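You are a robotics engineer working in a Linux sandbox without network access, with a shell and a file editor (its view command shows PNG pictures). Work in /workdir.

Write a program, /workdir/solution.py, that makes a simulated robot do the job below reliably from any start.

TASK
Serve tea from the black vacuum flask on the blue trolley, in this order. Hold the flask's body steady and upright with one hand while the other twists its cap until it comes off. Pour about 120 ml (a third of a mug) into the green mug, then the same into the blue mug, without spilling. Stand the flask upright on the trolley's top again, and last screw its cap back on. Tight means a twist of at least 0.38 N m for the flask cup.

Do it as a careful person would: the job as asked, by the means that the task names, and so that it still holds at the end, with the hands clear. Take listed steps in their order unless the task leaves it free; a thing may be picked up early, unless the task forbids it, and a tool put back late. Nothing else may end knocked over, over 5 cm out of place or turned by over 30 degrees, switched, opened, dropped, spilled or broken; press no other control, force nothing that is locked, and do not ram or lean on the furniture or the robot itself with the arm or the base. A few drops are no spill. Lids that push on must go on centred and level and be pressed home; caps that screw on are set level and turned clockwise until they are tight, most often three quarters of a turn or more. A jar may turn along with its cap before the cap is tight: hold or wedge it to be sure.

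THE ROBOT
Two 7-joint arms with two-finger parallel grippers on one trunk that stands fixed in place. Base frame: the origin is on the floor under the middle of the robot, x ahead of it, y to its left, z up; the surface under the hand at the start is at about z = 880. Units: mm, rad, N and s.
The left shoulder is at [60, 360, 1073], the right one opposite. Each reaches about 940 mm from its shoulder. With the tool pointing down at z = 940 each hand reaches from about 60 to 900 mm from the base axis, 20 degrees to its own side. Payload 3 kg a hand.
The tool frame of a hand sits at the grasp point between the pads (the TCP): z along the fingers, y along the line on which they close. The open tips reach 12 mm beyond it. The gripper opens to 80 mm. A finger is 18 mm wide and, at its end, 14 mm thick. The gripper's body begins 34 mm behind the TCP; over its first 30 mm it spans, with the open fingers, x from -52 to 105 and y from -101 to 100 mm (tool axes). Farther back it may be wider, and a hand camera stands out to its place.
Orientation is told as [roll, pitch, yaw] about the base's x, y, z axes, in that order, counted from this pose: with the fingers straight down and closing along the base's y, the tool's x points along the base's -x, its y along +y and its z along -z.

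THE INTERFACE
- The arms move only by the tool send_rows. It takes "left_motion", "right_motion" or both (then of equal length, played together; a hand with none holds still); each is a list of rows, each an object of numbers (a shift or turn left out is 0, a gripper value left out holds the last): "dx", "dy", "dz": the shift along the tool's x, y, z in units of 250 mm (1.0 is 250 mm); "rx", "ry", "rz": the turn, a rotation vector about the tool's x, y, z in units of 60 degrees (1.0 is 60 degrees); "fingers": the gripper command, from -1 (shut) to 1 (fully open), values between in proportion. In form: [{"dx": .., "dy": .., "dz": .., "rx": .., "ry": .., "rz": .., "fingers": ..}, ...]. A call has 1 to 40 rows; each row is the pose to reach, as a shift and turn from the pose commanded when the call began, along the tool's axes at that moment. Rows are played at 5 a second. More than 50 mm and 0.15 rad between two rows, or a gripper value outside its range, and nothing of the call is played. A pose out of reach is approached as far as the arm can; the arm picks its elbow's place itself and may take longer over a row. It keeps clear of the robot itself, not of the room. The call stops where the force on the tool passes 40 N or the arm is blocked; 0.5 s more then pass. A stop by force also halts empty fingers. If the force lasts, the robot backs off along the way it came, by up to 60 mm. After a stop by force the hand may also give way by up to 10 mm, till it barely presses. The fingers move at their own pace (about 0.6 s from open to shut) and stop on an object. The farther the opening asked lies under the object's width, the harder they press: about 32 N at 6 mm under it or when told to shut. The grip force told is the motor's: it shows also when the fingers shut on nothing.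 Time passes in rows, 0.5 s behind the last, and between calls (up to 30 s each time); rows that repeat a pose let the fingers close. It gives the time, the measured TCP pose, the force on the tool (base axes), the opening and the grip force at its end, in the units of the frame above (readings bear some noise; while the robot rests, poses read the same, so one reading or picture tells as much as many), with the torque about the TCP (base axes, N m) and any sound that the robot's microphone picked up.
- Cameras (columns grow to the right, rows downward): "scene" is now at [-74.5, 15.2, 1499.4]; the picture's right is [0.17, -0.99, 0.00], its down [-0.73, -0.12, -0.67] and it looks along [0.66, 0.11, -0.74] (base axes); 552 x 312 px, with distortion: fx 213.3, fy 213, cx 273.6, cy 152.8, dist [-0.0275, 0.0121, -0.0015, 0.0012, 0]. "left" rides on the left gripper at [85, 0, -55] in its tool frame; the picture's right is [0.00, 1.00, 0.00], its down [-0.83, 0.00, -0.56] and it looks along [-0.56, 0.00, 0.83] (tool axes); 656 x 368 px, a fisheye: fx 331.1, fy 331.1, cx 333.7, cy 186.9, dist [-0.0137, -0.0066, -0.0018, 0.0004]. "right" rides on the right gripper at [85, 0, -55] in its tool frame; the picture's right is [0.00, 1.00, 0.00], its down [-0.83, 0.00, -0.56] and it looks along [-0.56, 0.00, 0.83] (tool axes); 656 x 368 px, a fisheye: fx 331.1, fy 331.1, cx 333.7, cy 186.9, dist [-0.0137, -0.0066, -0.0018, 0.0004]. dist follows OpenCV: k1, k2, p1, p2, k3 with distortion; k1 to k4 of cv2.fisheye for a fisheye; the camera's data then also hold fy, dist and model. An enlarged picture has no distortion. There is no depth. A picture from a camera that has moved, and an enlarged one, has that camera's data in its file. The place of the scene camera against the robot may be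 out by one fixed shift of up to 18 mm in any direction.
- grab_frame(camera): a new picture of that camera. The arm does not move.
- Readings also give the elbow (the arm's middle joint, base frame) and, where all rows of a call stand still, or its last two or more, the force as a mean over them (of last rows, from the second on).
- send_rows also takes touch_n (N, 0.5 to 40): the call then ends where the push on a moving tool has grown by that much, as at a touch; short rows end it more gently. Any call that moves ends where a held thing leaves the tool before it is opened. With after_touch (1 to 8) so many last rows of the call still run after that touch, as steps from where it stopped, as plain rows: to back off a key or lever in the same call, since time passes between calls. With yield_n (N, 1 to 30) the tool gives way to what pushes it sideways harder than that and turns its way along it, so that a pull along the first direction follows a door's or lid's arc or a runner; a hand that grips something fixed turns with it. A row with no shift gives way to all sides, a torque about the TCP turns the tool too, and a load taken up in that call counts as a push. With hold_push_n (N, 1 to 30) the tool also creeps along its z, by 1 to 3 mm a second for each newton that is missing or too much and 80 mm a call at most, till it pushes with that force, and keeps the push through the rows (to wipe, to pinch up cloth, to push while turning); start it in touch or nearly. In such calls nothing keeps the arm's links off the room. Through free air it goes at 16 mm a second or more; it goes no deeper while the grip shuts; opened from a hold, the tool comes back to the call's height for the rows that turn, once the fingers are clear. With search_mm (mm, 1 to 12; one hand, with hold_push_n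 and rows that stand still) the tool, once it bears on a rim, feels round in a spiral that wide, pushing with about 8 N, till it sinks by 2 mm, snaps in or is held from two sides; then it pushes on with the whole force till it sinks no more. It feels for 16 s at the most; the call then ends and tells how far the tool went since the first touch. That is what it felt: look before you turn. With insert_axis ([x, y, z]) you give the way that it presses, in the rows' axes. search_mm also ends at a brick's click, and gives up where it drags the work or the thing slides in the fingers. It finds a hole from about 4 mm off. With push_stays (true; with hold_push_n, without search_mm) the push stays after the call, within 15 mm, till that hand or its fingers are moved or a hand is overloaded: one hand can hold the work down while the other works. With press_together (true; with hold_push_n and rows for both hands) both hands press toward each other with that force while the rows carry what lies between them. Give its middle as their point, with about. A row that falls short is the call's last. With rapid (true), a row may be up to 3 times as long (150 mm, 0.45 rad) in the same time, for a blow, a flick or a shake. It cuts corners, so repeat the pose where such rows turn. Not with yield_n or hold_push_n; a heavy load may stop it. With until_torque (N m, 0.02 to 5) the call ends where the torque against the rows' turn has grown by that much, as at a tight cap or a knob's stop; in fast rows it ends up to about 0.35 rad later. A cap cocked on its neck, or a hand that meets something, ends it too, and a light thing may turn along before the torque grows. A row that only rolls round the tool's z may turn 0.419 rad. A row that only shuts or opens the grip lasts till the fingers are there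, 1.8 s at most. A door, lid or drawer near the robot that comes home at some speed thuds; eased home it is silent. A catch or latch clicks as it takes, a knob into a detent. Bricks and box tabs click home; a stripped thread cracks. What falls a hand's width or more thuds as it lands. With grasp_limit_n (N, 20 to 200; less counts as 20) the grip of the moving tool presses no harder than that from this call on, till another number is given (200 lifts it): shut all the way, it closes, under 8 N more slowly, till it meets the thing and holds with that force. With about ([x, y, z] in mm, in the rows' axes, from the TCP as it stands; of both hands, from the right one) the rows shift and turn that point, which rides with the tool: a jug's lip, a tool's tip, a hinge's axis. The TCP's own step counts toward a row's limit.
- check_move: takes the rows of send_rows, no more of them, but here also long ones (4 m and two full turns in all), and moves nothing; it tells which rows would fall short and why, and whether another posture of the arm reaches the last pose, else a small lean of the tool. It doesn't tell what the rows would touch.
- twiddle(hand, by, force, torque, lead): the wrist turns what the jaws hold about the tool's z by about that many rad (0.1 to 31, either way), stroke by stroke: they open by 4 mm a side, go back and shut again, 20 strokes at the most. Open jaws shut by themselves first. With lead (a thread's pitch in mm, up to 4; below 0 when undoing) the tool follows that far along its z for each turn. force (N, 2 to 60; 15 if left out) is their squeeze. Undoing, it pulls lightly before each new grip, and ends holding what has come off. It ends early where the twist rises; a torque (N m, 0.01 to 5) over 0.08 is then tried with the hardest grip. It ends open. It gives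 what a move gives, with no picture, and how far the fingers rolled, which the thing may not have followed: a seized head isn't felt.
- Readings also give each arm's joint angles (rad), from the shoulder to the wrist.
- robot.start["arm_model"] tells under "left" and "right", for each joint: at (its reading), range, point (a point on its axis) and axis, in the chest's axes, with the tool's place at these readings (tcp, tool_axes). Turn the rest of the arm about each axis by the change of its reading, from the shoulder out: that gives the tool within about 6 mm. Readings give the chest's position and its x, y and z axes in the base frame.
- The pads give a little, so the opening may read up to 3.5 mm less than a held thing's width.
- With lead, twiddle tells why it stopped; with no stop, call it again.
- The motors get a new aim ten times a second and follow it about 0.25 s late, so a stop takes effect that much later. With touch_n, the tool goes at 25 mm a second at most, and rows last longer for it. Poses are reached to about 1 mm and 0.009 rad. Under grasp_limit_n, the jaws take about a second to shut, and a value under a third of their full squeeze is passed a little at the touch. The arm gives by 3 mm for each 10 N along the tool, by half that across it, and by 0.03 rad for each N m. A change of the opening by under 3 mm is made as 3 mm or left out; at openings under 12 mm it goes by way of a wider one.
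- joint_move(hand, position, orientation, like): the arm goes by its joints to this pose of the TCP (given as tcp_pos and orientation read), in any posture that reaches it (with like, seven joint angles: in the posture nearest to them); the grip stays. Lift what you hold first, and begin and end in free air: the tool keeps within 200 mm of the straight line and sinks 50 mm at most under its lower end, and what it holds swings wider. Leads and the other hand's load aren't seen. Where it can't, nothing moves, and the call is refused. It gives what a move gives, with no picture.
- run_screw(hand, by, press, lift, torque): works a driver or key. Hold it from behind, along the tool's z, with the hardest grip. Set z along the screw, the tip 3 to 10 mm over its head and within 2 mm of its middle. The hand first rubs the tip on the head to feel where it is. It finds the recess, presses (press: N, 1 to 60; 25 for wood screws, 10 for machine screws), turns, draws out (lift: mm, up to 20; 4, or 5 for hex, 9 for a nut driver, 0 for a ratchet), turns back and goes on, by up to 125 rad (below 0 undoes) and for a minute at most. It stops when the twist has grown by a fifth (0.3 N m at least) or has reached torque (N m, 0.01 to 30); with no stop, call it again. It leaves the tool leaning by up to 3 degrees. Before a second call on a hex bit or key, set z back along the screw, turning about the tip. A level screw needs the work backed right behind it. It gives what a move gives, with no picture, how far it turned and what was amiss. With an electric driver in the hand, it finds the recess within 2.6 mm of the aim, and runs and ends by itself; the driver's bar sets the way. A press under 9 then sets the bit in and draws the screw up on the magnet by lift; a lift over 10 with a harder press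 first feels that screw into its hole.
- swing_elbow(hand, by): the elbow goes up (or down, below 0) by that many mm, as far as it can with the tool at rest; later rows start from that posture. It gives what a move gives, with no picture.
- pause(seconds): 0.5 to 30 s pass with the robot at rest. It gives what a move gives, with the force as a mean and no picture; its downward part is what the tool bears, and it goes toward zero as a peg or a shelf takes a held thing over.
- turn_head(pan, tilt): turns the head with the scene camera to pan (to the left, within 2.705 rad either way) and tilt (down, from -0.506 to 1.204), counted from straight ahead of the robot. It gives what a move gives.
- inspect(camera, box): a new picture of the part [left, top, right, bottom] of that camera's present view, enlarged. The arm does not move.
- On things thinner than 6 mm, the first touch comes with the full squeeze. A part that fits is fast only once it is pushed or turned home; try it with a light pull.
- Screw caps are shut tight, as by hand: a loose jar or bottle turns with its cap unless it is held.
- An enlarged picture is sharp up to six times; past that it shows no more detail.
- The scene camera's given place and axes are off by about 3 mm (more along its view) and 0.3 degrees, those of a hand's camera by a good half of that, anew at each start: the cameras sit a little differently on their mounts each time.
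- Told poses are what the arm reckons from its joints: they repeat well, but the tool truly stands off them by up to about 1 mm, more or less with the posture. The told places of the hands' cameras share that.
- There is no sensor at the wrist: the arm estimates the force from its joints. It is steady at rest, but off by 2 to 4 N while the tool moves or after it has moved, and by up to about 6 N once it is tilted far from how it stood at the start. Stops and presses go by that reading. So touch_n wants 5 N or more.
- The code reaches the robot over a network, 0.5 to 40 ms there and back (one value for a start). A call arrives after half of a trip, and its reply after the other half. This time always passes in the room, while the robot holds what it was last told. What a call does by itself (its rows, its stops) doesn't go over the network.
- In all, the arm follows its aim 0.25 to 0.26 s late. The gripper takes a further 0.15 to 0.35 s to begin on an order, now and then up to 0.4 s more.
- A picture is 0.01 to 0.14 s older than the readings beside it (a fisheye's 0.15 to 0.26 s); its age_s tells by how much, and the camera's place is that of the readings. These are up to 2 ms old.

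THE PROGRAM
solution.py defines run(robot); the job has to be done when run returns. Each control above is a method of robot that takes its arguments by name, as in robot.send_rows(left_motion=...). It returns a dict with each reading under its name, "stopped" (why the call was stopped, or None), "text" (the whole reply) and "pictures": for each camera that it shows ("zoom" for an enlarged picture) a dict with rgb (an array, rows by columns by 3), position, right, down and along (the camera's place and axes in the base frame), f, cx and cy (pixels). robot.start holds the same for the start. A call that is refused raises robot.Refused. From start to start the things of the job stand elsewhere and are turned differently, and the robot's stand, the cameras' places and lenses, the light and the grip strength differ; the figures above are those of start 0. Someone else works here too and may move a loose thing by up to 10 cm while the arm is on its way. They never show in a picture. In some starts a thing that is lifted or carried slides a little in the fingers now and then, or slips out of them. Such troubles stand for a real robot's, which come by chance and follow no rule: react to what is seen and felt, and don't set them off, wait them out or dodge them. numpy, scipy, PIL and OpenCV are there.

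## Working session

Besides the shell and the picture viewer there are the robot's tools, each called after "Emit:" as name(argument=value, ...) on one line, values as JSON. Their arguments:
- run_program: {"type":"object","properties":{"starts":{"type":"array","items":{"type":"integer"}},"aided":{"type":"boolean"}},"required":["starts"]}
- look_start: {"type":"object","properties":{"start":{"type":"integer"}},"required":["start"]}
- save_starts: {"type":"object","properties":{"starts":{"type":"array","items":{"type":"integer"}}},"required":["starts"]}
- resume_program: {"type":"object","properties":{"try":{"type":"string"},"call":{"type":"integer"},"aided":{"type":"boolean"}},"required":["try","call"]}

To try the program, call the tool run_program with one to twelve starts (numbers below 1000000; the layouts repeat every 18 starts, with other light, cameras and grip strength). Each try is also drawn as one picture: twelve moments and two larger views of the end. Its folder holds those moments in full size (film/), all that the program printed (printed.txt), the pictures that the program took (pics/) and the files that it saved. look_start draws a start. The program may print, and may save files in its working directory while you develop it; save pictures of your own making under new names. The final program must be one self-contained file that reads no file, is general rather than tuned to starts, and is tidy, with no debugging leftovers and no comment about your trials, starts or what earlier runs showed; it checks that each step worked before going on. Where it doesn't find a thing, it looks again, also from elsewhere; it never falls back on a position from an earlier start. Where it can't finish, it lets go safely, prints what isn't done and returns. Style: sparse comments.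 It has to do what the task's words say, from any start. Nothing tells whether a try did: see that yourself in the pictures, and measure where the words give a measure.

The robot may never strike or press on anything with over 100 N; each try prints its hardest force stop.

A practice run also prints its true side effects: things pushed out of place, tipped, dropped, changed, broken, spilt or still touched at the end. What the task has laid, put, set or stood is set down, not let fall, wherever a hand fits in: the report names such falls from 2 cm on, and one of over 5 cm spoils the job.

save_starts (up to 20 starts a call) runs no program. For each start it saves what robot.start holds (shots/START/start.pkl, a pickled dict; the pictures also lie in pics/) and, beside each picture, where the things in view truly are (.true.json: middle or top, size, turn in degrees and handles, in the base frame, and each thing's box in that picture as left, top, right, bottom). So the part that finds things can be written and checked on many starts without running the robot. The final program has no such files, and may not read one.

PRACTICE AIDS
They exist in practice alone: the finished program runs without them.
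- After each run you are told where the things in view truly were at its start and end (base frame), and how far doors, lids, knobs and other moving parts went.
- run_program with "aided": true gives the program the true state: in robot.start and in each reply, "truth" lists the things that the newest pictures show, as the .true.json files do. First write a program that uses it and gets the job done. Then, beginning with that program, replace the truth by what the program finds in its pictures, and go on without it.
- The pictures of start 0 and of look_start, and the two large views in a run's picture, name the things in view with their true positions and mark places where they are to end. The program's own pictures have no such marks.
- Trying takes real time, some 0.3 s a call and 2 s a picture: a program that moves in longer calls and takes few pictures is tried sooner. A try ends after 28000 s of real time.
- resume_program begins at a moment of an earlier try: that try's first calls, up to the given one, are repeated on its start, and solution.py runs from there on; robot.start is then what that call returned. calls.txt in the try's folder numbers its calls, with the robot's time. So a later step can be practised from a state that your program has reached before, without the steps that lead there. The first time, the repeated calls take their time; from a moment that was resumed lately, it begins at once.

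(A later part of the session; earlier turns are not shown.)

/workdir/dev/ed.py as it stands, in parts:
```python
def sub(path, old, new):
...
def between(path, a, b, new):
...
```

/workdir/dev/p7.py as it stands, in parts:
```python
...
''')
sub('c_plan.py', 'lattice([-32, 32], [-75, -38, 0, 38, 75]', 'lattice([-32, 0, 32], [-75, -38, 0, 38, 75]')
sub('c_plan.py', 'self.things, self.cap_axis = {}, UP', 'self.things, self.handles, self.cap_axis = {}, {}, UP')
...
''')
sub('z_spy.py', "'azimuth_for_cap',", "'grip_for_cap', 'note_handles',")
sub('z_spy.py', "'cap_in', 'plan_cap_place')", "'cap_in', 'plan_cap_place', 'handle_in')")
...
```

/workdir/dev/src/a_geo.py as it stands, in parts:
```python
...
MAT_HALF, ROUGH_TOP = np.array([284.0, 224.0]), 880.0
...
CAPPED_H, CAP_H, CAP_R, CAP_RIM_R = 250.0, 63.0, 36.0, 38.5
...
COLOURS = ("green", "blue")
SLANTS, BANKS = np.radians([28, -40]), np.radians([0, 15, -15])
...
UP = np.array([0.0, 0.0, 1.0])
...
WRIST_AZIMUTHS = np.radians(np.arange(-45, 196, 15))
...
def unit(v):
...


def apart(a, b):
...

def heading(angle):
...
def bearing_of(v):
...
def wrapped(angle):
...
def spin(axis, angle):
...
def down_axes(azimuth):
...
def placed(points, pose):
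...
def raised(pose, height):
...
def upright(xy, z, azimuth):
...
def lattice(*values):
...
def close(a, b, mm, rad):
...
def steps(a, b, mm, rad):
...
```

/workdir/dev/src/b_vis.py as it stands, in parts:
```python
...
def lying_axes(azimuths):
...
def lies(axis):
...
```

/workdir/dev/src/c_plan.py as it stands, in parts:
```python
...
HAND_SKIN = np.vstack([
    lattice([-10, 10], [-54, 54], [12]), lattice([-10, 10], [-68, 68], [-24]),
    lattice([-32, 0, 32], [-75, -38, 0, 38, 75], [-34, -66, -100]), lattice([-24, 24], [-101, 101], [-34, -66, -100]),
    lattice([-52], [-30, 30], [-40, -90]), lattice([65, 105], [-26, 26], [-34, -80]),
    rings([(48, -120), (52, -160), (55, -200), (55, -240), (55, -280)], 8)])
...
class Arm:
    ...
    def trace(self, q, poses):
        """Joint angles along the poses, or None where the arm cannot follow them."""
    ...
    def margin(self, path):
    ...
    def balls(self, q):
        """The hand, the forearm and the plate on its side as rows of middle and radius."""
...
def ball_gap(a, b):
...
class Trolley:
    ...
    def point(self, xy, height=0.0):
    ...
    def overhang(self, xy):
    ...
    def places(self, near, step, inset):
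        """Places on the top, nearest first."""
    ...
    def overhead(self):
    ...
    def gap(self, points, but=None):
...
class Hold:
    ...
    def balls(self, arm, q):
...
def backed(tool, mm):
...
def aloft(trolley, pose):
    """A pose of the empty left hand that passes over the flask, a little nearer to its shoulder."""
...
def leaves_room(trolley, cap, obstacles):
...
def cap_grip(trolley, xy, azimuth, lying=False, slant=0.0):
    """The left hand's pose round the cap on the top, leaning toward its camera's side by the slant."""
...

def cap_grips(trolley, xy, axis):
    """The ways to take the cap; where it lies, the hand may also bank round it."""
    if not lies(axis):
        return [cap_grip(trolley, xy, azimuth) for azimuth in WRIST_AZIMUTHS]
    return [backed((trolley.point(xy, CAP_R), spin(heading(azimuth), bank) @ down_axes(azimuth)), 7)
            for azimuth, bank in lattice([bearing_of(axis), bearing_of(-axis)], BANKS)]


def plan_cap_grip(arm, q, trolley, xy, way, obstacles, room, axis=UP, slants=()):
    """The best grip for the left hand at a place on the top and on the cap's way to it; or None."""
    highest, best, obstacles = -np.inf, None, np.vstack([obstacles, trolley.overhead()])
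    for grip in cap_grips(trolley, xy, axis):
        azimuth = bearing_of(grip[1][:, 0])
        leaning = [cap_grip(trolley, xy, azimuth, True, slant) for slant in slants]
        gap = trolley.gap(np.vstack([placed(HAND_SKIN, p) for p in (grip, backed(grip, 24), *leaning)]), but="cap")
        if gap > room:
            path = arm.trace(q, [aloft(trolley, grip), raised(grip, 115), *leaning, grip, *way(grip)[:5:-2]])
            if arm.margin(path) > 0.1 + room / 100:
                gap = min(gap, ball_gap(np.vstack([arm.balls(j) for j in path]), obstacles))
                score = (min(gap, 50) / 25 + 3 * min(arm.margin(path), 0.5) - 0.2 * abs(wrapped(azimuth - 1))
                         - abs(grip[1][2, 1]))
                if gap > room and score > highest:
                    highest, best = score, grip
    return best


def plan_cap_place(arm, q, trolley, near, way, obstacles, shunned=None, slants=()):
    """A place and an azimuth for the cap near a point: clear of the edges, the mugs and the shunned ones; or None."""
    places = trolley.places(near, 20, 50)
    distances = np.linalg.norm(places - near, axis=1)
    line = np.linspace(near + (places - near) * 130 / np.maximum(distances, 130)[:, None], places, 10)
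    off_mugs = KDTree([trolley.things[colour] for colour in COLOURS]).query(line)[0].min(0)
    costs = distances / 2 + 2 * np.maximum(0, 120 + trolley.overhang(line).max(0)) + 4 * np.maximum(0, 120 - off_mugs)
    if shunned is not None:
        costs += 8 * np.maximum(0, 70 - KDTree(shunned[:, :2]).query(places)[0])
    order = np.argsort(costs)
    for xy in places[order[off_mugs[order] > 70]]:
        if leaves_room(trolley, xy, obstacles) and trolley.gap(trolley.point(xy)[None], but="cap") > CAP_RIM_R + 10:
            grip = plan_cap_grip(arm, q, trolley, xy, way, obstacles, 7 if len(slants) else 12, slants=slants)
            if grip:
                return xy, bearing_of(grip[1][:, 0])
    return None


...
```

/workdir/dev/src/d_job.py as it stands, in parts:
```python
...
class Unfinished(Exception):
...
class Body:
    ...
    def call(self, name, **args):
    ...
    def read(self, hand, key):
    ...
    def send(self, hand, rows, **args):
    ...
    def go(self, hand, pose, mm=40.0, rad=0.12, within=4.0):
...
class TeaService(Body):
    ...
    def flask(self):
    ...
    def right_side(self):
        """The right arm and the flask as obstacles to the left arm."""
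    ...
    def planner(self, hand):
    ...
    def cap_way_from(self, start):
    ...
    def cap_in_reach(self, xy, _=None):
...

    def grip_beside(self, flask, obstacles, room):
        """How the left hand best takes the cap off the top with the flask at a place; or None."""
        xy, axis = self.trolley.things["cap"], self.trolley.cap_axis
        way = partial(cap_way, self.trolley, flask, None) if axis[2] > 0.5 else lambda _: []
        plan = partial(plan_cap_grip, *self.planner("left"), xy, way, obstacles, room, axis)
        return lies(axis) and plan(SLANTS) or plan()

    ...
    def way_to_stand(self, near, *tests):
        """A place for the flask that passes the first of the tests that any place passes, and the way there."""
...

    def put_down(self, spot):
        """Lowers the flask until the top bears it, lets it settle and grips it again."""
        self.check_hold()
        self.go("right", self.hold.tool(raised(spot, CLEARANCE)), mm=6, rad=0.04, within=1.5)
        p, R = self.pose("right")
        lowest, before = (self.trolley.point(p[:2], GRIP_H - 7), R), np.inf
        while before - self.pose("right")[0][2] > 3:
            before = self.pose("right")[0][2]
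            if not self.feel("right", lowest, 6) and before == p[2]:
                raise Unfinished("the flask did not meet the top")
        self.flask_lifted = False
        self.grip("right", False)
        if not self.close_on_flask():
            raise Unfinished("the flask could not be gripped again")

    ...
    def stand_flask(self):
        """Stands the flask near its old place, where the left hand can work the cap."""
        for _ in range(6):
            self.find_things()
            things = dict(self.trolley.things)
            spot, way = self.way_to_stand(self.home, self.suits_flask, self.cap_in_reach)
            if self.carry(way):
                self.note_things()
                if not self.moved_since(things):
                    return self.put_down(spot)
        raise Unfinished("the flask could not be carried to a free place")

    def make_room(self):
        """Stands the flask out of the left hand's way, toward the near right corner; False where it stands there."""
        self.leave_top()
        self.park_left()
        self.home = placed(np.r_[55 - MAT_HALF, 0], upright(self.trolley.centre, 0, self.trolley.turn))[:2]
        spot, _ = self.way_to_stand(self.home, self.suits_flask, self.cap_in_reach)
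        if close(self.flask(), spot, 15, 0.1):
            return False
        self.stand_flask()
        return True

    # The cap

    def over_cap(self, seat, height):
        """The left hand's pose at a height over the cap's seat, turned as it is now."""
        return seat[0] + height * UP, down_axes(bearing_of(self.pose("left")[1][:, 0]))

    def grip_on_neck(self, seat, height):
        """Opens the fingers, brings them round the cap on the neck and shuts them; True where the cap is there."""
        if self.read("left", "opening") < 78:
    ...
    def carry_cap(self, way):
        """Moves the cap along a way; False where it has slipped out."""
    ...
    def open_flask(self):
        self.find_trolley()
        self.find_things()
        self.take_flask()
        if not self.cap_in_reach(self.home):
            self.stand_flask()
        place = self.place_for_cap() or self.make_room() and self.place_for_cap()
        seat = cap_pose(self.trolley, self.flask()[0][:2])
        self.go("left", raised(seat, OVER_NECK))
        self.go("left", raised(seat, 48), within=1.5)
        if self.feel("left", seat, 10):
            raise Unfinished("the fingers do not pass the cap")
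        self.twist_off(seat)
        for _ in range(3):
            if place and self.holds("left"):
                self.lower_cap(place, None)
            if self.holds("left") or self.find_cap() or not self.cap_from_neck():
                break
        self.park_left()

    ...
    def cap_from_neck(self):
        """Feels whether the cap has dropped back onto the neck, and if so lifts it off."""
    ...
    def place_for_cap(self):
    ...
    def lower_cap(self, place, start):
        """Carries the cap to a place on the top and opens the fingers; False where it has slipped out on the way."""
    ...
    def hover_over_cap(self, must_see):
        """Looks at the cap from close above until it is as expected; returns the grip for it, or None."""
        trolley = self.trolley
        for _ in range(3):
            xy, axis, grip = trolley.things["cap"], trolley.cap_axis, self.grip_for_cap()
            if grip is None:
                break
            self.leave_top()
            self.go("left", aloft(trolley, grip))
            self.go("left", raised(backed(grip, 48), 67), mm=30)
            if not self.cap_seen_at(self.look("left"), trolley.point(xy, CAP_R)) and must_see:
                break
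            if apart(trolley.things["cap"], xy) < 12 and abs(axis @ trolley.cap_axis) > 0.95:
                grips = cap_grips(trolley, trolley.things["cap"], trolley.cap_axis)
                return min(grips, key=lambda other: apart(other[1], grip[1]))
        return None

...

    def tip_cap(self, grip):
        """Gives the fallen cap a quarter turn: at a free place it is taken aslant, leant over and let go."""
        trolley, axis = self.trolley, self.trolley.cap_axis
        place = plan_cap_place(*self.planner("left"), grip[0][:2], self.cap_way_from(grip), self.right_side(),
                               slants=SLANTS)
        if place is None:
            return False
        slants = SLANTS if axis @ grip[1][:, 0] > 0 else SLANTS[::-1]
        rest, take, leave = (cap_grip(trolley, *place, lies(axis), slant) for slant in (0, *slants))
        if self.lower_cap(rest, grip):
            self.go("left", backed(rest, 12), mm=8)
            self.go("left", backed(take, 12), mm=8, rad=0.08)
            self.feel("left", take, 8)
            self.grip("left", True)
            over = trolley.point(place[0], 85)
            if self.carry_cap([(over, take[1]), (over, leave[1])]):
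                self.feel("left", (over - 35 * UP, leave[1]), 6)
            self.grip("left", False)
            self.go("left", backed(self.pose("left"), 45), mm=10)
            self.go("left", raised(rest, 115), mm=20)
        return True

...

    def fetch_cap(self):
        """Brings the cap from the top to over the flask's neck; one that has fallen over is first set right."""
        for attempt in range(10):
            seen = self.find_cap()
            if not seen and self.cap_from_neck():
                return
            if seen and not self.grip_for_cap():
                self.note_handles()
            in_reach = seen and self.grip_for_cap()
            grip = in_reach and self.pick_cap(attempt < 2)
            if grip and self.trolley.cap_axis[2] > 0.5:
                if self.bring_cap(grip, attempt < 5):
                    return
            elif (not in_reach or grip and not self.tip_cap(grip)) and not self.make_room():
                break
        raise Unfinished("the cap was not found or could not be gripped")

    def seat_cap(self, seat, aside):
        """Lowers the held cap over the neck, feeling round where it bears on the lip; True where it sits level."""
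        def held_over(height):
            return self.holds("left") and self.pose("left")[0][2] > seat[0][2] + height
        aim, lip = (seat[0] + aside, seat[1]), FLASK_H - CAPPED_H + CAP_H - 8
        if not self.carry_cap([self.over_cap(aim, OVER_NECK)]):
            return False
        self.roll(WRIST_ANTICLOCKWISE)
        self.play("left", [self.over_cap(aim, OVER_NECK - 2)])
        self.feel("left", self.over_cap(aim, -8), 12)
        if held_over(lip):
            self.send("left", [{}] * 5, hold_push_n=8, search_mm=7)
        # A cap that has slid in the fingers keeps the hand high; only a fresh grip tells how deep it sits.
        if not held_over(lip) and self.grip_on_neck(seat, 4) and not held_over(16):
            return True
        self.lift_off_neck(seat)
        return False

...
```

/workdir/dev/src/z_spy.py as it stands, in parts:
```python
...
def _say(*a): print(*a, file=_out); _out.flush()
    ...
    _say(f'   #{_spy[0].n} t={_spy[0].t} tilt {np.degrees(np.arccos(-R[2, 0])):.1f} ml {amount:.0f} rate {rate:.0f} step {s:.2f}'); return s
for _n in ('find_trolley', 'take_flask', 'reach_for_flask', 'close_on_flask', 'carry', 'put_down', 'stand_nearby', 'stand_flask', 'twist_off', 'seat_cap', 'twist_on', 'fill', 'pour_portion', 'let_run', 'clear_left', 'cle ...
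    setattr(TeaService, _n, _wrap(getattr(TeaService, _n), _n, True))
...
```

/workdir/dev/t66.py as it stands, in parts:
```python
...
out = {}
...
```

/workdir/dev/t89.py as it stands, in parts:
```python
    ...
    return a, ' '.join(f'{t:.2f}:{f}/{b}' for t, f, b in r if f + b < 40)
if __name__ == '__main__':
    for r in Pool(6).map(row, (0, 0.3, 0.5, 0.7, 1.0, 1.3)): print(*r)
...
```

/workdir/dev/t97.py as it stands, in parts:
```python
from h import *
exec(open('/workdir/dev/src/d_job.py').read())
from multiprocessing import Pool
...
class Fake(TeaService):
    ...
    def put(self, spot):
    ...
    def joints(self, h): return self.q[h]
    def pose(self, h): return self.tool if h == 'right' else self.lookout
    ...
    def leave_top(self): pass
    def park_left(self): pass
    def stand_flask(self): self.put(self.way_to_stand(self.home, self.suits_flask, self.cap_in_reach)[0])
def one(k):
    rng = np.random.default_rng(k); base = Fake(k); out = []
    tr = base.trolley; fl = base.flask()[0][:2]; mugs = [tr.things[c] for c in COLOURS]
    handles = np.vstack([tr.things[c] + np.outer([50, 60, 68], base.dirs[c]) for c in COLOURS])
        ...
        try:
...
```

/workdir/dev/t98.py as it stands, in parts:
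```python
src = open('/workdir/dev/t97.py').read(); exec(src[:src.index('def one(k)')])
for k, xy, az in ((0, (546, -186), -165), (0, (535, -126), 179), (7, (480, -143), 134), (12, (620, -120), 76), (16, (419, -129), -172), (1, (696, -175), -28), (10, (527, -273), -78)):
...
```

```bash
cd /workdir/dev; cat > p8.py <<'EOF'
from ed import *
between('d_job.py', '    def grip_beside(', '    def park_left(', '''    def neck_in_reach(self):
        return self.cap_in_reach(self.flask()[0][:2])

    def grip_beside(self, flask, obstacles, room):
        """How the left hand best takes the cap off the top with the flask at a place; or None."""
        xy, axis = self.trolley.things["cap"], self.trolley.cap_axis
        to_neck = axis[2] > 0.5 and self.cap_in_reach(flask)
        way = partial(cap_way, self.trolley, flask, None) if to_neck else lambda _: []
        plan = partial(plan_cap_grip, *self.planner("left"), xy, way, obstacles, room, axis)
        return lies(axis) and plan(SLANTS) or plan()

    def grip_for_cap(self):
        return self.grip_beside(self.flask()[0][:2], self.right_side(), 0)

    def frees_cap(self, xy, obstacles):
        cap = self.trolley.things.get("cap")
        return cap is None or leaves_room(self.trolley, cap, obstacles) and self.grip_beside(xy, obstacles, 4)

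    def suits_flask(self, xy, obstacles):
        """Whether the left hand can work the cap, and fetch it, with the flask stood at a place."""
        return self.cap_in_reach(xy) and self.frees_cap(xy, obstacles)

''')
sub('d_job.py', '''    def put_down(self, spot):''', '''    def way_home(self):
        return self.way_to_stand(self.home, self.suits_flask, self.frees_cap, self.cap_in_reach)

    def put_down(self, spot):''')
sub('d_job.py', 'spot, way = self.way_to_stand(self.home, self.suits_flask, self.cap_in_reach)', 'spot, way = self.way_home()')
sub('d_job.py', '''        spot, _ = self.way_to_stand(self.home, self.suits_flask, self.cap_in_reach)
        if close(self.flask(), spot, 15, 0.1):
''', '''        if close(self.flask(), self.way_home()[0], 15, 0.1):
''')
sub('d_job.py', 'if not self.cap_in_reach(self.home):', 'if not self.neck_in_reach():')
sub('d_job.py', '''    def tip_cap(self, grip):
        """Gives the fallen cap a quarter turn: at a free place it is taken aslant, leant over and let go."""
        trolley, axis = self.trolley, self.trolley.cap_axis
        place = plan_cap_place(*self.planner("left"), grip[0][:2], self.cap_way_from(grip), self.right_side(),
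                               slants=SLANTS)
''', '''    def right_cap(self, grip):
        """Takes the cap to a free place; one that has fallen over is there taken aslant, leant over and let go."""
        trolley, axis = self.trolley, self.trolley.cap_axis
        near = grip[0][:2] if self.neck_in_reach() else trolley.centre
        place = plan_cap_place(*self.planner("left"), near, self.cap_way_from(grip), self.right_side(), slants=SLANTS)
''')
sub('d_job.py', '        if self.lower_cap(rest, grip):\n', '        if self.lower_cap(rest, grip) and axis[2] < 0.5:\n')
between('d_job.py', '    def fetch_cap(', '    def seat_cap(', '''    def fetch_cap(self):
        """Brings the cap from the top to over the flask's neck; one that has fallen is first set right."""
        for attempt in range(12):
            seen, ready = self.find_cap(), self.neck_in_reach()
            if not seen and ready and self.cap_from_neck():
                return
            if seen and not self.grip_for_cap():
                self.note_handles()
            free = seen and self.grip_for_cap()
            if not (free and ready) and self.make_room():
                continue
            if not free:
                break
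            grip = self.pick_cap(attempt < 2)
            if grip and ready and self.trolley.cap_axis[2] > 0.5:
                if self.bring_cap(grip, attempt < 5):
                    return
            elif grip and not self.right_cap(grip) and not self.make_room():
                break
        raise Unfinished("the cap was not found or could not be gripped")

''')
sub('z_spy.py', "'tip_cap',", "'right_cap',")
EOF
python3 p8.py; sh build.sh; cat > t99.py <<'EOF'
src = open('/workdir/dev/t97.py').read(); exec(src[:src.index('def one(k)')])
class Sim(Fake):
    def stand_flask(self): self.put(self.way_home()[0]); self.log += 'm' if self.neck_in_reach() else 'M'
    def find_cap(self): self.trolley.handles = {}; self.q['left'] = self.q0; return True
    def note_handles(self): self.trolley.handles = self.dirs; self.log += 'h'
    def leave_top(self): self.q['left'] = self.q0
    def pick_cap(self, _):
        grip = self.grip_for_cap(); self.q['left'] = self.arms['left'].trace(self.q0, [aloft(self.trolley, grip), raised(grip, 115), grip])[-1]; return grip
    def bring_cap(self, *_): self.log += 'OK'; return True
    def right_cap(self, grip):
        t = self.trolley; near = grip[0][:2] if self.neck_in_reach() else t.centre
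        place = plan_cap_place(*self.planner("left"), near, self.cap_way_from(grip), self.right_side(), slants=SLANTS)
        if place is None: self.log += 'p'; return False
        self.log += 't'; t.things['cap'] = place[0] + (t.cap_axis[2] < 0.5) * 5 * heading(place[1])[:2]
        t.cap_axis = lying_axes([place[1]])[0] if t.cap_axis[2] < -0.5 else UP
        return True
def make(k):
    base = Sim(k); base.q0 = base.q['left']; base.log = ''
    place = base.place_for_cap()
    if place is None: base.make_room(); place = base.place_for_cap()
    base.place = place[0][:2]
    return base
def case(base, xy, axis):
    job = copy(base); job.q = dict(base.q); t = job.trolley = copy(base.trolley); t.things = dict(t.things, cap=xy); t.cap_axis = axis; job.log = ''
    try: job.fetch_cap()
    except Unfinished as e: job.log += 'FAIL'
    return job
def one(k):
    rng = np.random.default_rng(k + 100); base = make(k); out = []
    tr = base.trolley; fl = base.flask()[0][:2]; mugs = [tr.things[c] for c in COLOURS]
    handles = np.vstack([tr.things[c] + np.outer([50, 60, 68], base.dirs[c]) for c in COLOURS])
    low = base.right_side(); low = low[low[:, 2] - low[:, 3] < tr.top + 40]
    while len(out) < N:
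        xy = fl + 115 * unit(base.place - fl) + rng.normal(0, 75, 2); az = rng.uniform(-np.pi, np.pi); u = rng.uniform()
        if apart(xy, fl) < 76 or tr.overhang(xy) > -20 or min(apart(xy, m) for m in mugs) < 82 or np.linalg.norm(handles - xy, axis=1).min() < 44 or (np.linalg.norm(low[:, :2] - xy, axis=1) < 60).any(): continue
        axis = lying_axes([az])[0] if u < 0.6 else UP if u < 0.8 else -UP
        t0 = time.process_time(); job = case(base, xy, axis)
        out.append((job.log, k, xy.round().tolist(), axis.round(2).tolist(), round(min(apart(xy, m) for m in mugs)), round(time.process_time() - t0, 1))); print(out[-1], flush=True)
    return out
if __name__ == '__main__':
    N = int(sys.argv[1])
    rows = sum(Pool(2).map(one, range(18), 1), [])
    print(Counter(r[0] for r in rows)); print('ok', np.mean([r[0].endswith('OK') for r in rows]), 'slowest', max(r[-1] for r in rows))
EOF
OMP_NUM_THREADS=1 OPENBLAS_NUM_THREADS=1 timeout 570 python3 t99.py 7 > /tmp/t99.out 2>&1; pkill -f t99.py; grep -v "OK'" /tmp/t99.out | cut -c1-400; grep -c "OK'" /tmp/t99.out
```

```text
1670 solution.py
('hFAIL', 0, [657.0, -163.0], [0.36, 0.93, -0.05], 253, 6.3)
('hmhFAIL', 2, [434.0, -143.0], [-0.0, -0.0, -1.0], 83, 11.4)
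('pmpFAIL', 5, [492.0, -16.0], [-0.74, 0.67, -0.05], 128, 3.2)
('pmpFAIL', 5, [414.0, -61.0], [0.16, 0.99, -0.05], 193, 3.1)
('hmhFAIL', 6, [407.0, -88.0], [-0.67, -0.74, -0.05], 97, 14.7)
('hmpFAIL', 7, [350.0, -100.0], [-0.13, -0.99, -0.05], 184, 12.1)
('hmpFAIL', 7, [345.0, -63.0], [0.99, 0.15, -0.05], 163, 14.6)
('hFAIL', 7, [438.0, -66.0], [-0.74, 0.67, -0.05], 106, 3.6)
('hFAIL', 7, [398.0, -19.0], [0.53, -0.85, -0.05], 95, 4.1)
('hFAIL', 7, [408.0, -16.0], [0.23, -0.97, -0.05], 85, 4.2)
('hmhFAIL', 8, [765.0, -122.0], [-0.74, -0.67, -0.05], 269, 29.3)
('hmhFAIL', 8, [596.0, -44.0], [-0.0, -0.0, -1.0], 84, 10.9)
('hmhFAIL', 8, [731.0, -120.0], [-0.0, -0.0, -1.0], 238, 41.8)
('hmhFAIL', 11, [407.0, -48.0], [-0.0, -0.0, -1.0], 111, 11.5)
('hmpFAIL', 8, [396.0, -79.0], [0.48, 0.88, -0.05], 143, 5.9)
('pmpFAIL', 12, [666.0, -137.0], [0.99, -0.09, -0.05], 241, 25.8)
('hmhFAIL', 14, [480.0, -10.0], [-0.0, -0.0, -1.0], 103, 8.8)
('pmpFAIL', 14, [341.0, -84.0], [-0.94, 0.34, -0.05], 239, 7.1)
('pmpFAIL', 12, [582.0, -60.0], [0.19, 0.98, -0.05], 137, 26.4)
('hmpFAIL', 14, [457.0, -31.0], [-0.99, 0.14, -0.05], 130, 5.8)
('hmpFAIL', 12, [633.0, -119.0], [-0.0, -0.0, -1.0], 210, 14.0)
('hmhFAIL', 15, [634.0, -198.0], [-0.0, -0.0, -1.0], 158, 18.3)
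('hmhFAIL', 17, [516.0, -9.0], [0.0, 0.0, 1.0], 83, 11.8)
('hmhFAIL', 15, [560.0, -99.0], [0.0, 0.0, 1.0], 123, 16.3)
('hmhFAIL', 15, [613.0, 44.0], [-0.04, 1.0, -0.05], 92, 15.2)
ok 0.8015873015873016 slowest 41.8
102
```

```bash
cd /workdir/dev; cat > t100.py <<'EOF'
exec(open('/workdir/dev/t99.py').read().split("if __name__")[0])
for k, xy, ax in ((5, [492.0, -16.0], [-0.74, 0.67, -0.05]), (5, [414.0, -61.0], [0.16, 0.99, -0.05]), (7, [350.0, -100.0], [-0.13, -0.99, -0.05]), (8, [396.0, -79.0], [0.48, 0.88, -0.05]), (12, [582.0, -60.0], [0.19, 0.98, -0.05]), (14, [341.0, -84.0], [-0.94, 0.34, -0.05])):
    job = case(make(k), np.array(xy), unit(np.array(ax))); t = job.trolley
    job.leave_top(); grip = job.pick_cap(0)
    print('====', k, job.log, 'centre', t.centre, 'flask', job.flask()[0], t.things, 'grip az', np.degrees(bearing_of(grip[1][:, 0])), 'q', job.q['left'])
    arm, q, way, obst = job.arms['left'], job.q['left'], job.cap_way_from(grip), job.right_side()
    why = Counter(); shown = 0
    for p in t.places(t.things['cap'], 20, 50):
        if min(apart(p, t.things[c]) for c in COLOURS) <= 70 or not leaves_room(t, p, obst) or t.gap(t.point(p)[None], but='cap') <= CAP_RIM_R + 10: why['place'] += 1; continue
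        best = 'gap'; info = None
        for g in cap_grips(t, p, UP):
            az = bearing_of(g[1][:, 0]); lean = [cap_grip(t, p, az, True, s) for s in SLANTS]
            if t.gap(np.vstack([placed(HAND_SKIN, x) for x in (g, *lean)]), but='cap') <= 7: continue
            best = max(best, 'ik')
            path = arm.trace(q, [aloft(t, g), raised(g, 115), *lean, g, *way(g)[:5:-2]])
            if arm.margin(path) <= 0.17: continue
            best = 'zball'; gs = [ball_gap(arm.balls(j), np.vstack([obst, t.overhead()])) for j in path]
            if info is None or min(gs) > min(info[2]): info = (p, round(np.degrees(az)), np.round(gs))
        why[best] += 1
        if info and shown < 3: print('   ', info); shown += 1
    print(why)
EOF
OMP_NUM_THREADS=1 OPENBLAS_NUM_THREADS=1 timeout 570 python3 t100.py
```

```text
==== 5 pmpFAIL centre [650. -20.] flask [ 481.  -169.   884.5] {'green': array([498.11, 112.29]), 'blue': array([758.08, -26.5 ]), 'cap': array([492., -16.])} grip az 137.84213788365568 q [ 0.39  0.28  0.33  2.12 -0.13  0.76  0.07]
Counter({'place': 260, 'gap': 126, 'ik': 5})
==== 5 pmpFAIL centre [650. -20.] flask [ 501.  -169.   884.5] {'green': array([498.11, 112.29]), 'blue': array([758.08, -26.5 ]), 'cap': array([414., -61.])} grip az 80.81945804237385 q [ 0.35  0.18  0.54  2.33 -0.55  0.52 -0.41]
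Counter({'place': 271, 'gap': 115, 'ik': 5})
==== 7 hmpFAIL centre [600. -20.] flask [ 491.  -169.   884.5] {'green': array([477.12,  32.96]), 'blue': array([710.74, 143.28]), 'cap': array([ 350., -100.])} grip az 82.51911382047633 q [ 0.36  0.19  0.67  2.32 -0.61  0.58 -0.19]
    (array([ 630., -100.]), 45, array([ 72.,  51.,  79., -69.,   4.,  20.,  50.,  66.,  53.,  43.,  37.,  35.,  38.,  44.,  52.]))
    (array([ 630., -120.]), 30, array([ 59.,  39.,  72., -64., -12.,  38.,  48.,  59.,  46.,  36.,  30.,  29.,  33.,  40.,  50.]))
    (array([630., -80.]), 45, array([ 86.,  65.,  89., -61.,  20.,  34.,  49.,  47.,  61.,  50.,  43.,  40.,  42.,  47.,  55.]))
Counter({'place': 260, 'ik': 68, 'gap': 65, 'zball': 15})
==== 8 hmpFAIL centre [600. -20.] flask [ 531.  -169.   884.5] {'green': array([520.28,  -9.  ]), 'blue': array([412.12, 139.96]), 'cap': array([396., -79.])} grip az 61.38954033403479 q [ 0.46  0.17  0.45  2.36 -0.43  0.42 -0.8 ]
    (array([ 376., -119.]), 75, array([142.,  16.,  16., -33.,  -9.,  36.,  40.]))
    (array([ 376., -139.]), -30, array([ 89.,  15., -37.,  44., -21.,  33.,  29.,  27.,  28.,  30.,  33.,  39.,  46.,  55.,  10.,  12.,  52.,  50.,  47.]))
    (array([676., -99.]), 60, array([ 75.,  52.,  83., -95.,  -4.,  13.,  54.,  44.,  58.,  49.,  43.,  40.,  43.,  48.,  56.]))
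Counter({'place': 211, 'ik': 77, 'gap': 57, 'zball': 46})
==== 12 pmpFAIL centre [650. -20.] flask [ 441.  -169.   884.5] {'green': array([548.95,  73.29]), 'blue': array([889.57, 101.48]), 'cap': array([582., -60.])} grip az 79.02775976218835 q [ 0.54  0.67  0.13  1.43  0.04  1.28 -1.12]
    (array([ 602., -100.]), 15, array([ 84.,  67.,  87., -68.,   1.,  18.,  20.,  23.,  25.,  29.,  32.,  36.,  40.,  44.]))
    (array([ 622., -100.]), 30, array([ 97.,  79., 117., -54.,  10.,  26.,  28.,  31.,  35.,  39.,  43.,  47.]))
    (array([ 582., -120.]), 30, array([ 60.,  41.,  74., -64., -22.,  -0.,   5.,  11.,  17.,  23.,  30.,  37.]))
Counter({'place': 209, 'gap': 99, 'ik': 79, 'zball': 21})
==== 14 pmpFAIL centre [600. -70.] flask [ 391.  -219.   884.5] {'green': array([506.13,  89.49]), 'blue': array([690.04, -53.88]), 'cap': array([341., -84.])} grip az -19.885165113855443 q [ 0.77  0.1   0.21  2.4   0.39  0.52 -2.84]
    (array([381., -84.]), 15, array([107.,  -9.,   4., -17., -26.,  23.,  25.,  27.,  31.,  36.]))
    (array([381., -64.]), 15, array([122.,  11.,  21.,  -3.,  -6.,  32.,  31.,  31.,  31.,  36.]))
    (array([381., -44.]), 135, array([154.,  57.,  90., -11.,  42.,  42.,  48.,  55.,  61.,  68.,  70.,  69.,  69.,  69.,  69.,  63.,  56.,  49.,  43.,  37.,  40.,  52.,  47.,  42.,  39.,  38.,  36.,  35.,  35.,  36.]))
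Counter({'place': 241, 'gap': 120, 'ik': 18, 'zball': 12})
```

```bash
cd /workdir/dev; cat > p9.py <<'EOF'
from ed import *
between('c_plan.py', 'def cap_grips(', 'def plan_cap_place(', '''def cap_grips(trolley, xy, axis):
    """The ways to take the cap. To get past a mug the hand may grip a standing cap higher, or bank round a lying one."""
    if not lies(axis):
        return [raised(cap_grip(trolley, xy, azimuth), up) for azimuth, up in lattice(WRIST_AZIMUTHS, [0, 12])]
    return [backed((trolley.point(xy, CAP_R), spin(heading(azimuth), bank) @ down_axes(azimuth)), 7)
            for azimuth, bank in lattice([bearing_of(axis), bearing_of(-axis)], BANKS)]


def plan_cap_grip(arm, q, trolley, grips, way, obstacles, room, slants=()):
    """The best of the grips for the left hand, at the top and on the cap's way to it; or None."""
    highest, best, obstacles = -np.inf, None, np.vstack([obstacles, trolley.overhead()])
    for grip in grips:
        azimuth = bearing_of(grip[1][:, 0])
        leaning = [cap_grip(trolley, grip[0][:2], azimuth, True, slant) for slant in slants]
        gap = trolley.gap(np.vstack([placed(HAND_SKIN, p) for p in (grip, backed(grip, 24), *leaning)]), but="cap")
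        if gap > room:
            path = arm.trace(q, [aloft(trolley, grip), raised(grip, 115), *leaning, grip, *way(grip)[:5:-2]])
            if arm.margin(path) > 0.1 + room / 100:
                gap = min(gap, ball_gap(np.vstack([arm.balls(j) for j in path]), obstacles))
                score = (min(gap, 50) / 25 + 3 * min(arm.margin(path), 0.5) - 0.2 * abs(wrapped(azimuth - 1))
                         - abs(grip[1][2, 1]) - grip[0][2] / 3)
                if gap > room and score > highest:
                    highest, best = score, grip
    return best


''')
sub('c_plan.py', '''            grip = plan_cap_grip(arm, q, trolley, xy, way, obstacles, 7 if len(slants) else 12, slants=slants)
''', '''            grips = [cap_grip(trolley, xy, azimuth) for azimuth in WRIST_AZIMUTHS]
            grip = plan_cap_grip(arm, q, trolley, grips, way, obstacles, 7 if len(slants) else 12, slants)
''')
sub('d_job.py', '''*self.planner("left"), xy, way, obstacles, room, axis)''', '''*self.planner("left"), cap_grips(self.trolley, xy, axis), way, obstacles, room)''')
sub('d_job.py', 'key=lambda other: apart(other[1], grip[1]))', 'key=lambda other: apart(other[1], grip[1]) + abs(other[0][2] - grip[0][2]))')
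sub('d_job.py', '''    def way_home(self):
        return self.way_to_stand(self.home, self.suits_flask, self.frees_cap, self.cap_in_reach)
''', '''    def way_home(self, parked):
        tests = [self.suits_flask, self.frees_cap, self.cap_in_reach]
        return self.way_to_stand(self.home, *tests[parked:])
''')
sub('d_job.py', '''    def stand_flask(self):
        """Stands the flask near its old place, where the left hand can work the cap."""''', '''    def stand_flask(self, parked=False):
        """Stands the flask near its home: where the left hand can work the cap on it, unless it is only parked."""''')
sub('d_job.py', 'spot, way = self.way_home()', 'spot, way = self.way_home(parked)')
between('d_job.py', '    def make_room(', '    # The cap', '''    def make_room(self, parked=False):
        """Stands the flask toward the near right corner, or parks it toward the far one; False where it is there."""
        self.leave_top()
        self.park_left()
        corner = (MAT_HALF - 55) * [1 if parked else -1, -1]
        self.home = placed(np.r_[corner, 0], upright(self.trolley.centre, 0, self.trolley.turn))[:2]
        if close(self.flask(), self.way_home(parked)[0], 15, 0.1):
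            return False
        self.stand_flask(parked)
        return True

''')
sub('d_job.py', '''        place = plan_cap_place(*self.planner("left"), near, self.cap_way_from(grip), self.right_side(), slants=SLANTS)
''', '''        place = plan_cap_place(*self.planner("left"), near, self.cap_way_from(grip), self.right_side(),
                               slants=SLANTS if axis[2] < 0.5 else ())
''')
sub('d_job.py', '''            free = seen and self.grip_for_cap()
            if not (free and ready) and self.make_room():
''', '''            free, stands = seen and self.grip_for_cap(), self.trolley.cap_axis[2] > 0.5
            if (not free or stands and not ready) and self.make_room():
''')
sub('d_job.py', 'not self.right_cap(grip) and not self.make_room():', 'not self.right_cap(grip) and not self.make_room(parked=True):')
EOF
python3 p9.py; sh build.sh; python3 - <<'EOF'
s = open('/workdir/dev/t99.py').read()
s = s.replace("def stand_flask(self): self.put(self.way_home()[0]);", "def stand_flask(self, parked=False): self.put(self.way_home(parked)[0]);").replace("self.right_side(), slants=SLANTS)", "self.right_side(), slants=SLANTS if t.cap_axis[2] < 0.5 else ())")
open('/workdir/dev/t99.py', 'w').write(s)
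EOF
OMP_NUM_THREADS=1 OPENBLAS_NUM_THREADS=1 timeout 570 python3 t99.py 7 > /tmp/t99.out 2>&1; pkill -f t99.py; grep -v "OK'" /tmp/t99.out | cut -c1-400; grep -c "OK'" /tmp/t99.out; grep Counter /tmp/t99.out
```

```text
1674 solution.py
dev/src/c_plan.py: 311 121
('hFAIL', 0, [657.0, -163.0], [0.36, 0.93, -0.05], 253, 7.6)
('hmhFAIL', 6, [407.0, -88.0], [-0.67, -0.74, -0.05], 97, 18.1)
('hFAIL', 7, [438.0, -66.0], [-0.74, 0.67, -0.05], 106, 3.7)
('hmhFAIL', 8, [765.0, -122.0], [-0.74, -0.67, -0.05], 269, 33.4)
('hFAIL', 7, [398.0, -19.0], [0.53, -0.85, -0.05], 95, 4.1)
('hFAIL', 7, [408.0, -16.0], [0.23, -0.97, -0.05], 85, 4.3)
('hmhFAIL', 8, [731.0, -120.0], [-0.0, -0.0, -1.0], 238, 75.8)
('pmpFAIL', 14, [480.0, -10.0], [-0.0, -0.0, -1.0], 103, 10.2)
('hmpmpFAIL', 14, [457.0, -31.0], [-0.99, 0.14, -0.05], 130, 12.0)
('hmhFAIL', 15, [634.0, -198.0], [-0.0, -0.0, -1.0], 158, 25.5)
('hmhFAIL', 15, [613.0, 44.0], [-0.04, 1.0, -0.05], 92, 15.8)
ok 0.9126984126984127 slowest 75.8
116
Counter({'tOK': 31, 'OK': 16, 'hMtmOK': 15, 'ttOK': 13, 'hmtOK': 9, 'pMtmOK': 7, 'htOK': 6, 'hmhFAIL': 5, 'hFAIL': 4, 'hmttOK': 3, 'hmpMtmOK': 3, 'hMttmOK': 2, 'hMhtmOK': 2, 'hmhtOK': 2, 'pMttmOK': 2, 'hmOK': 1, 'hmpMttmOK': 1, 'pmpFAIL': 1, 'hmpmpFAIL': 1, 'hMMtmOK': 1, 'hMmOK': 1})
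```

```bash
cd /workdir/dev; python3 - <<'EOF'
from ed import *
sub('c_plan.py', '''"""The ways to take the cap. To get past a mug the hand may grip a standing cap higher, or bank round a lying one."""''', '''"""The ways to take the cap; to get past a mug, a standing one is gripped higher and a lying one with a bank."""''')
EOF
cat > e23.py <<'EOF'


def run(robot):
    """Drops the cap on purpose, then lets the program put it back on."""
    seed = int(round(sum(robot.start["left_tcp_pos"]) * 10))
    rng = np.random.default_rng(seed); mode = seed % 3
    print('mode', ['beside neck', 'near mug', 'right side'][mode])
    job = TeaService(robot)
    job.open_flask()
    grip = job.pick_cap(True); t = job.trolley; fl = job.flask()[0][:2]
    if mode == 0:
        way = job.cap_way_from(None)(grip)[::-1]
        high = [k for k, p in enumerate(way) if p[0][2] > t.top + 200][0]
        job.carry_cap(way[:high + 1])
        a, b = rng.uniform(-0.2, 0.2, 2)
        job.send("left", [{"rx": a / 2, "ry": b / 2}, {"rx": a, "ry": b}])
    else:
        for _ in range(3000):
            xy = t.centre + rng.uniform(-1, 1, 2) * (MAT_HALF - 60); az = rng.choice(WRIST_AZIMUTHS); sl = rng.choice([-1, 1]) * 0.85
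            mug = min(apart(xy, t.things[c]) for c in COLOURS)
            if mug < 115 or apart(xy, fl) < 105 or (mode == 1 and mug > 135) or (mode == 2 and (xy[1] > fl[1] + 90 or apart(xy, fl) > 200)): continue
            end = t.point(xy, 125), spin(np.cross(UP, heading(az)), sl) @ down_axes(az)
            way = job.cap_way_from(grip)((t.point(xy, 125), down_axes(az))) + steps((t.point(xy, 125), down_axes(az)), end, 20, 0.2)
            path = job.arms["left"].trace(job.joints("left"), way)
            if job.arms["left"].margin(path) > 0.15 and t.gap(placed(HAND_SKIN, end), but="cap") > 5 and ball_gap(np.vstack([job.arms["left"].balls(j) for j in path]), job.right_side()) > -8:
                print('drop at', xy, np.degrees(az)); job.carry_cap(way); break
        else:
            print('no drop place')
    job.grip("left", False)
    job.go("left", raised(job.pose("left"), 40), within=30)
    job.go("left", (job.pose("left")[0], down_axes(bearing_of(job.pose("left")[1][:, 0]))), within=30)
    job.call("pause", seconds=2)
    _say('======== RECOVERY')
    for action in (job.close_flask, job.clear_left, job.clear_right):
        try:
            action()
        except Unfinished as why:
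            print(action.__name__, 'Unfinished', why)
EOF
sh mk.sh e23.py
```

```text
(no output)
```

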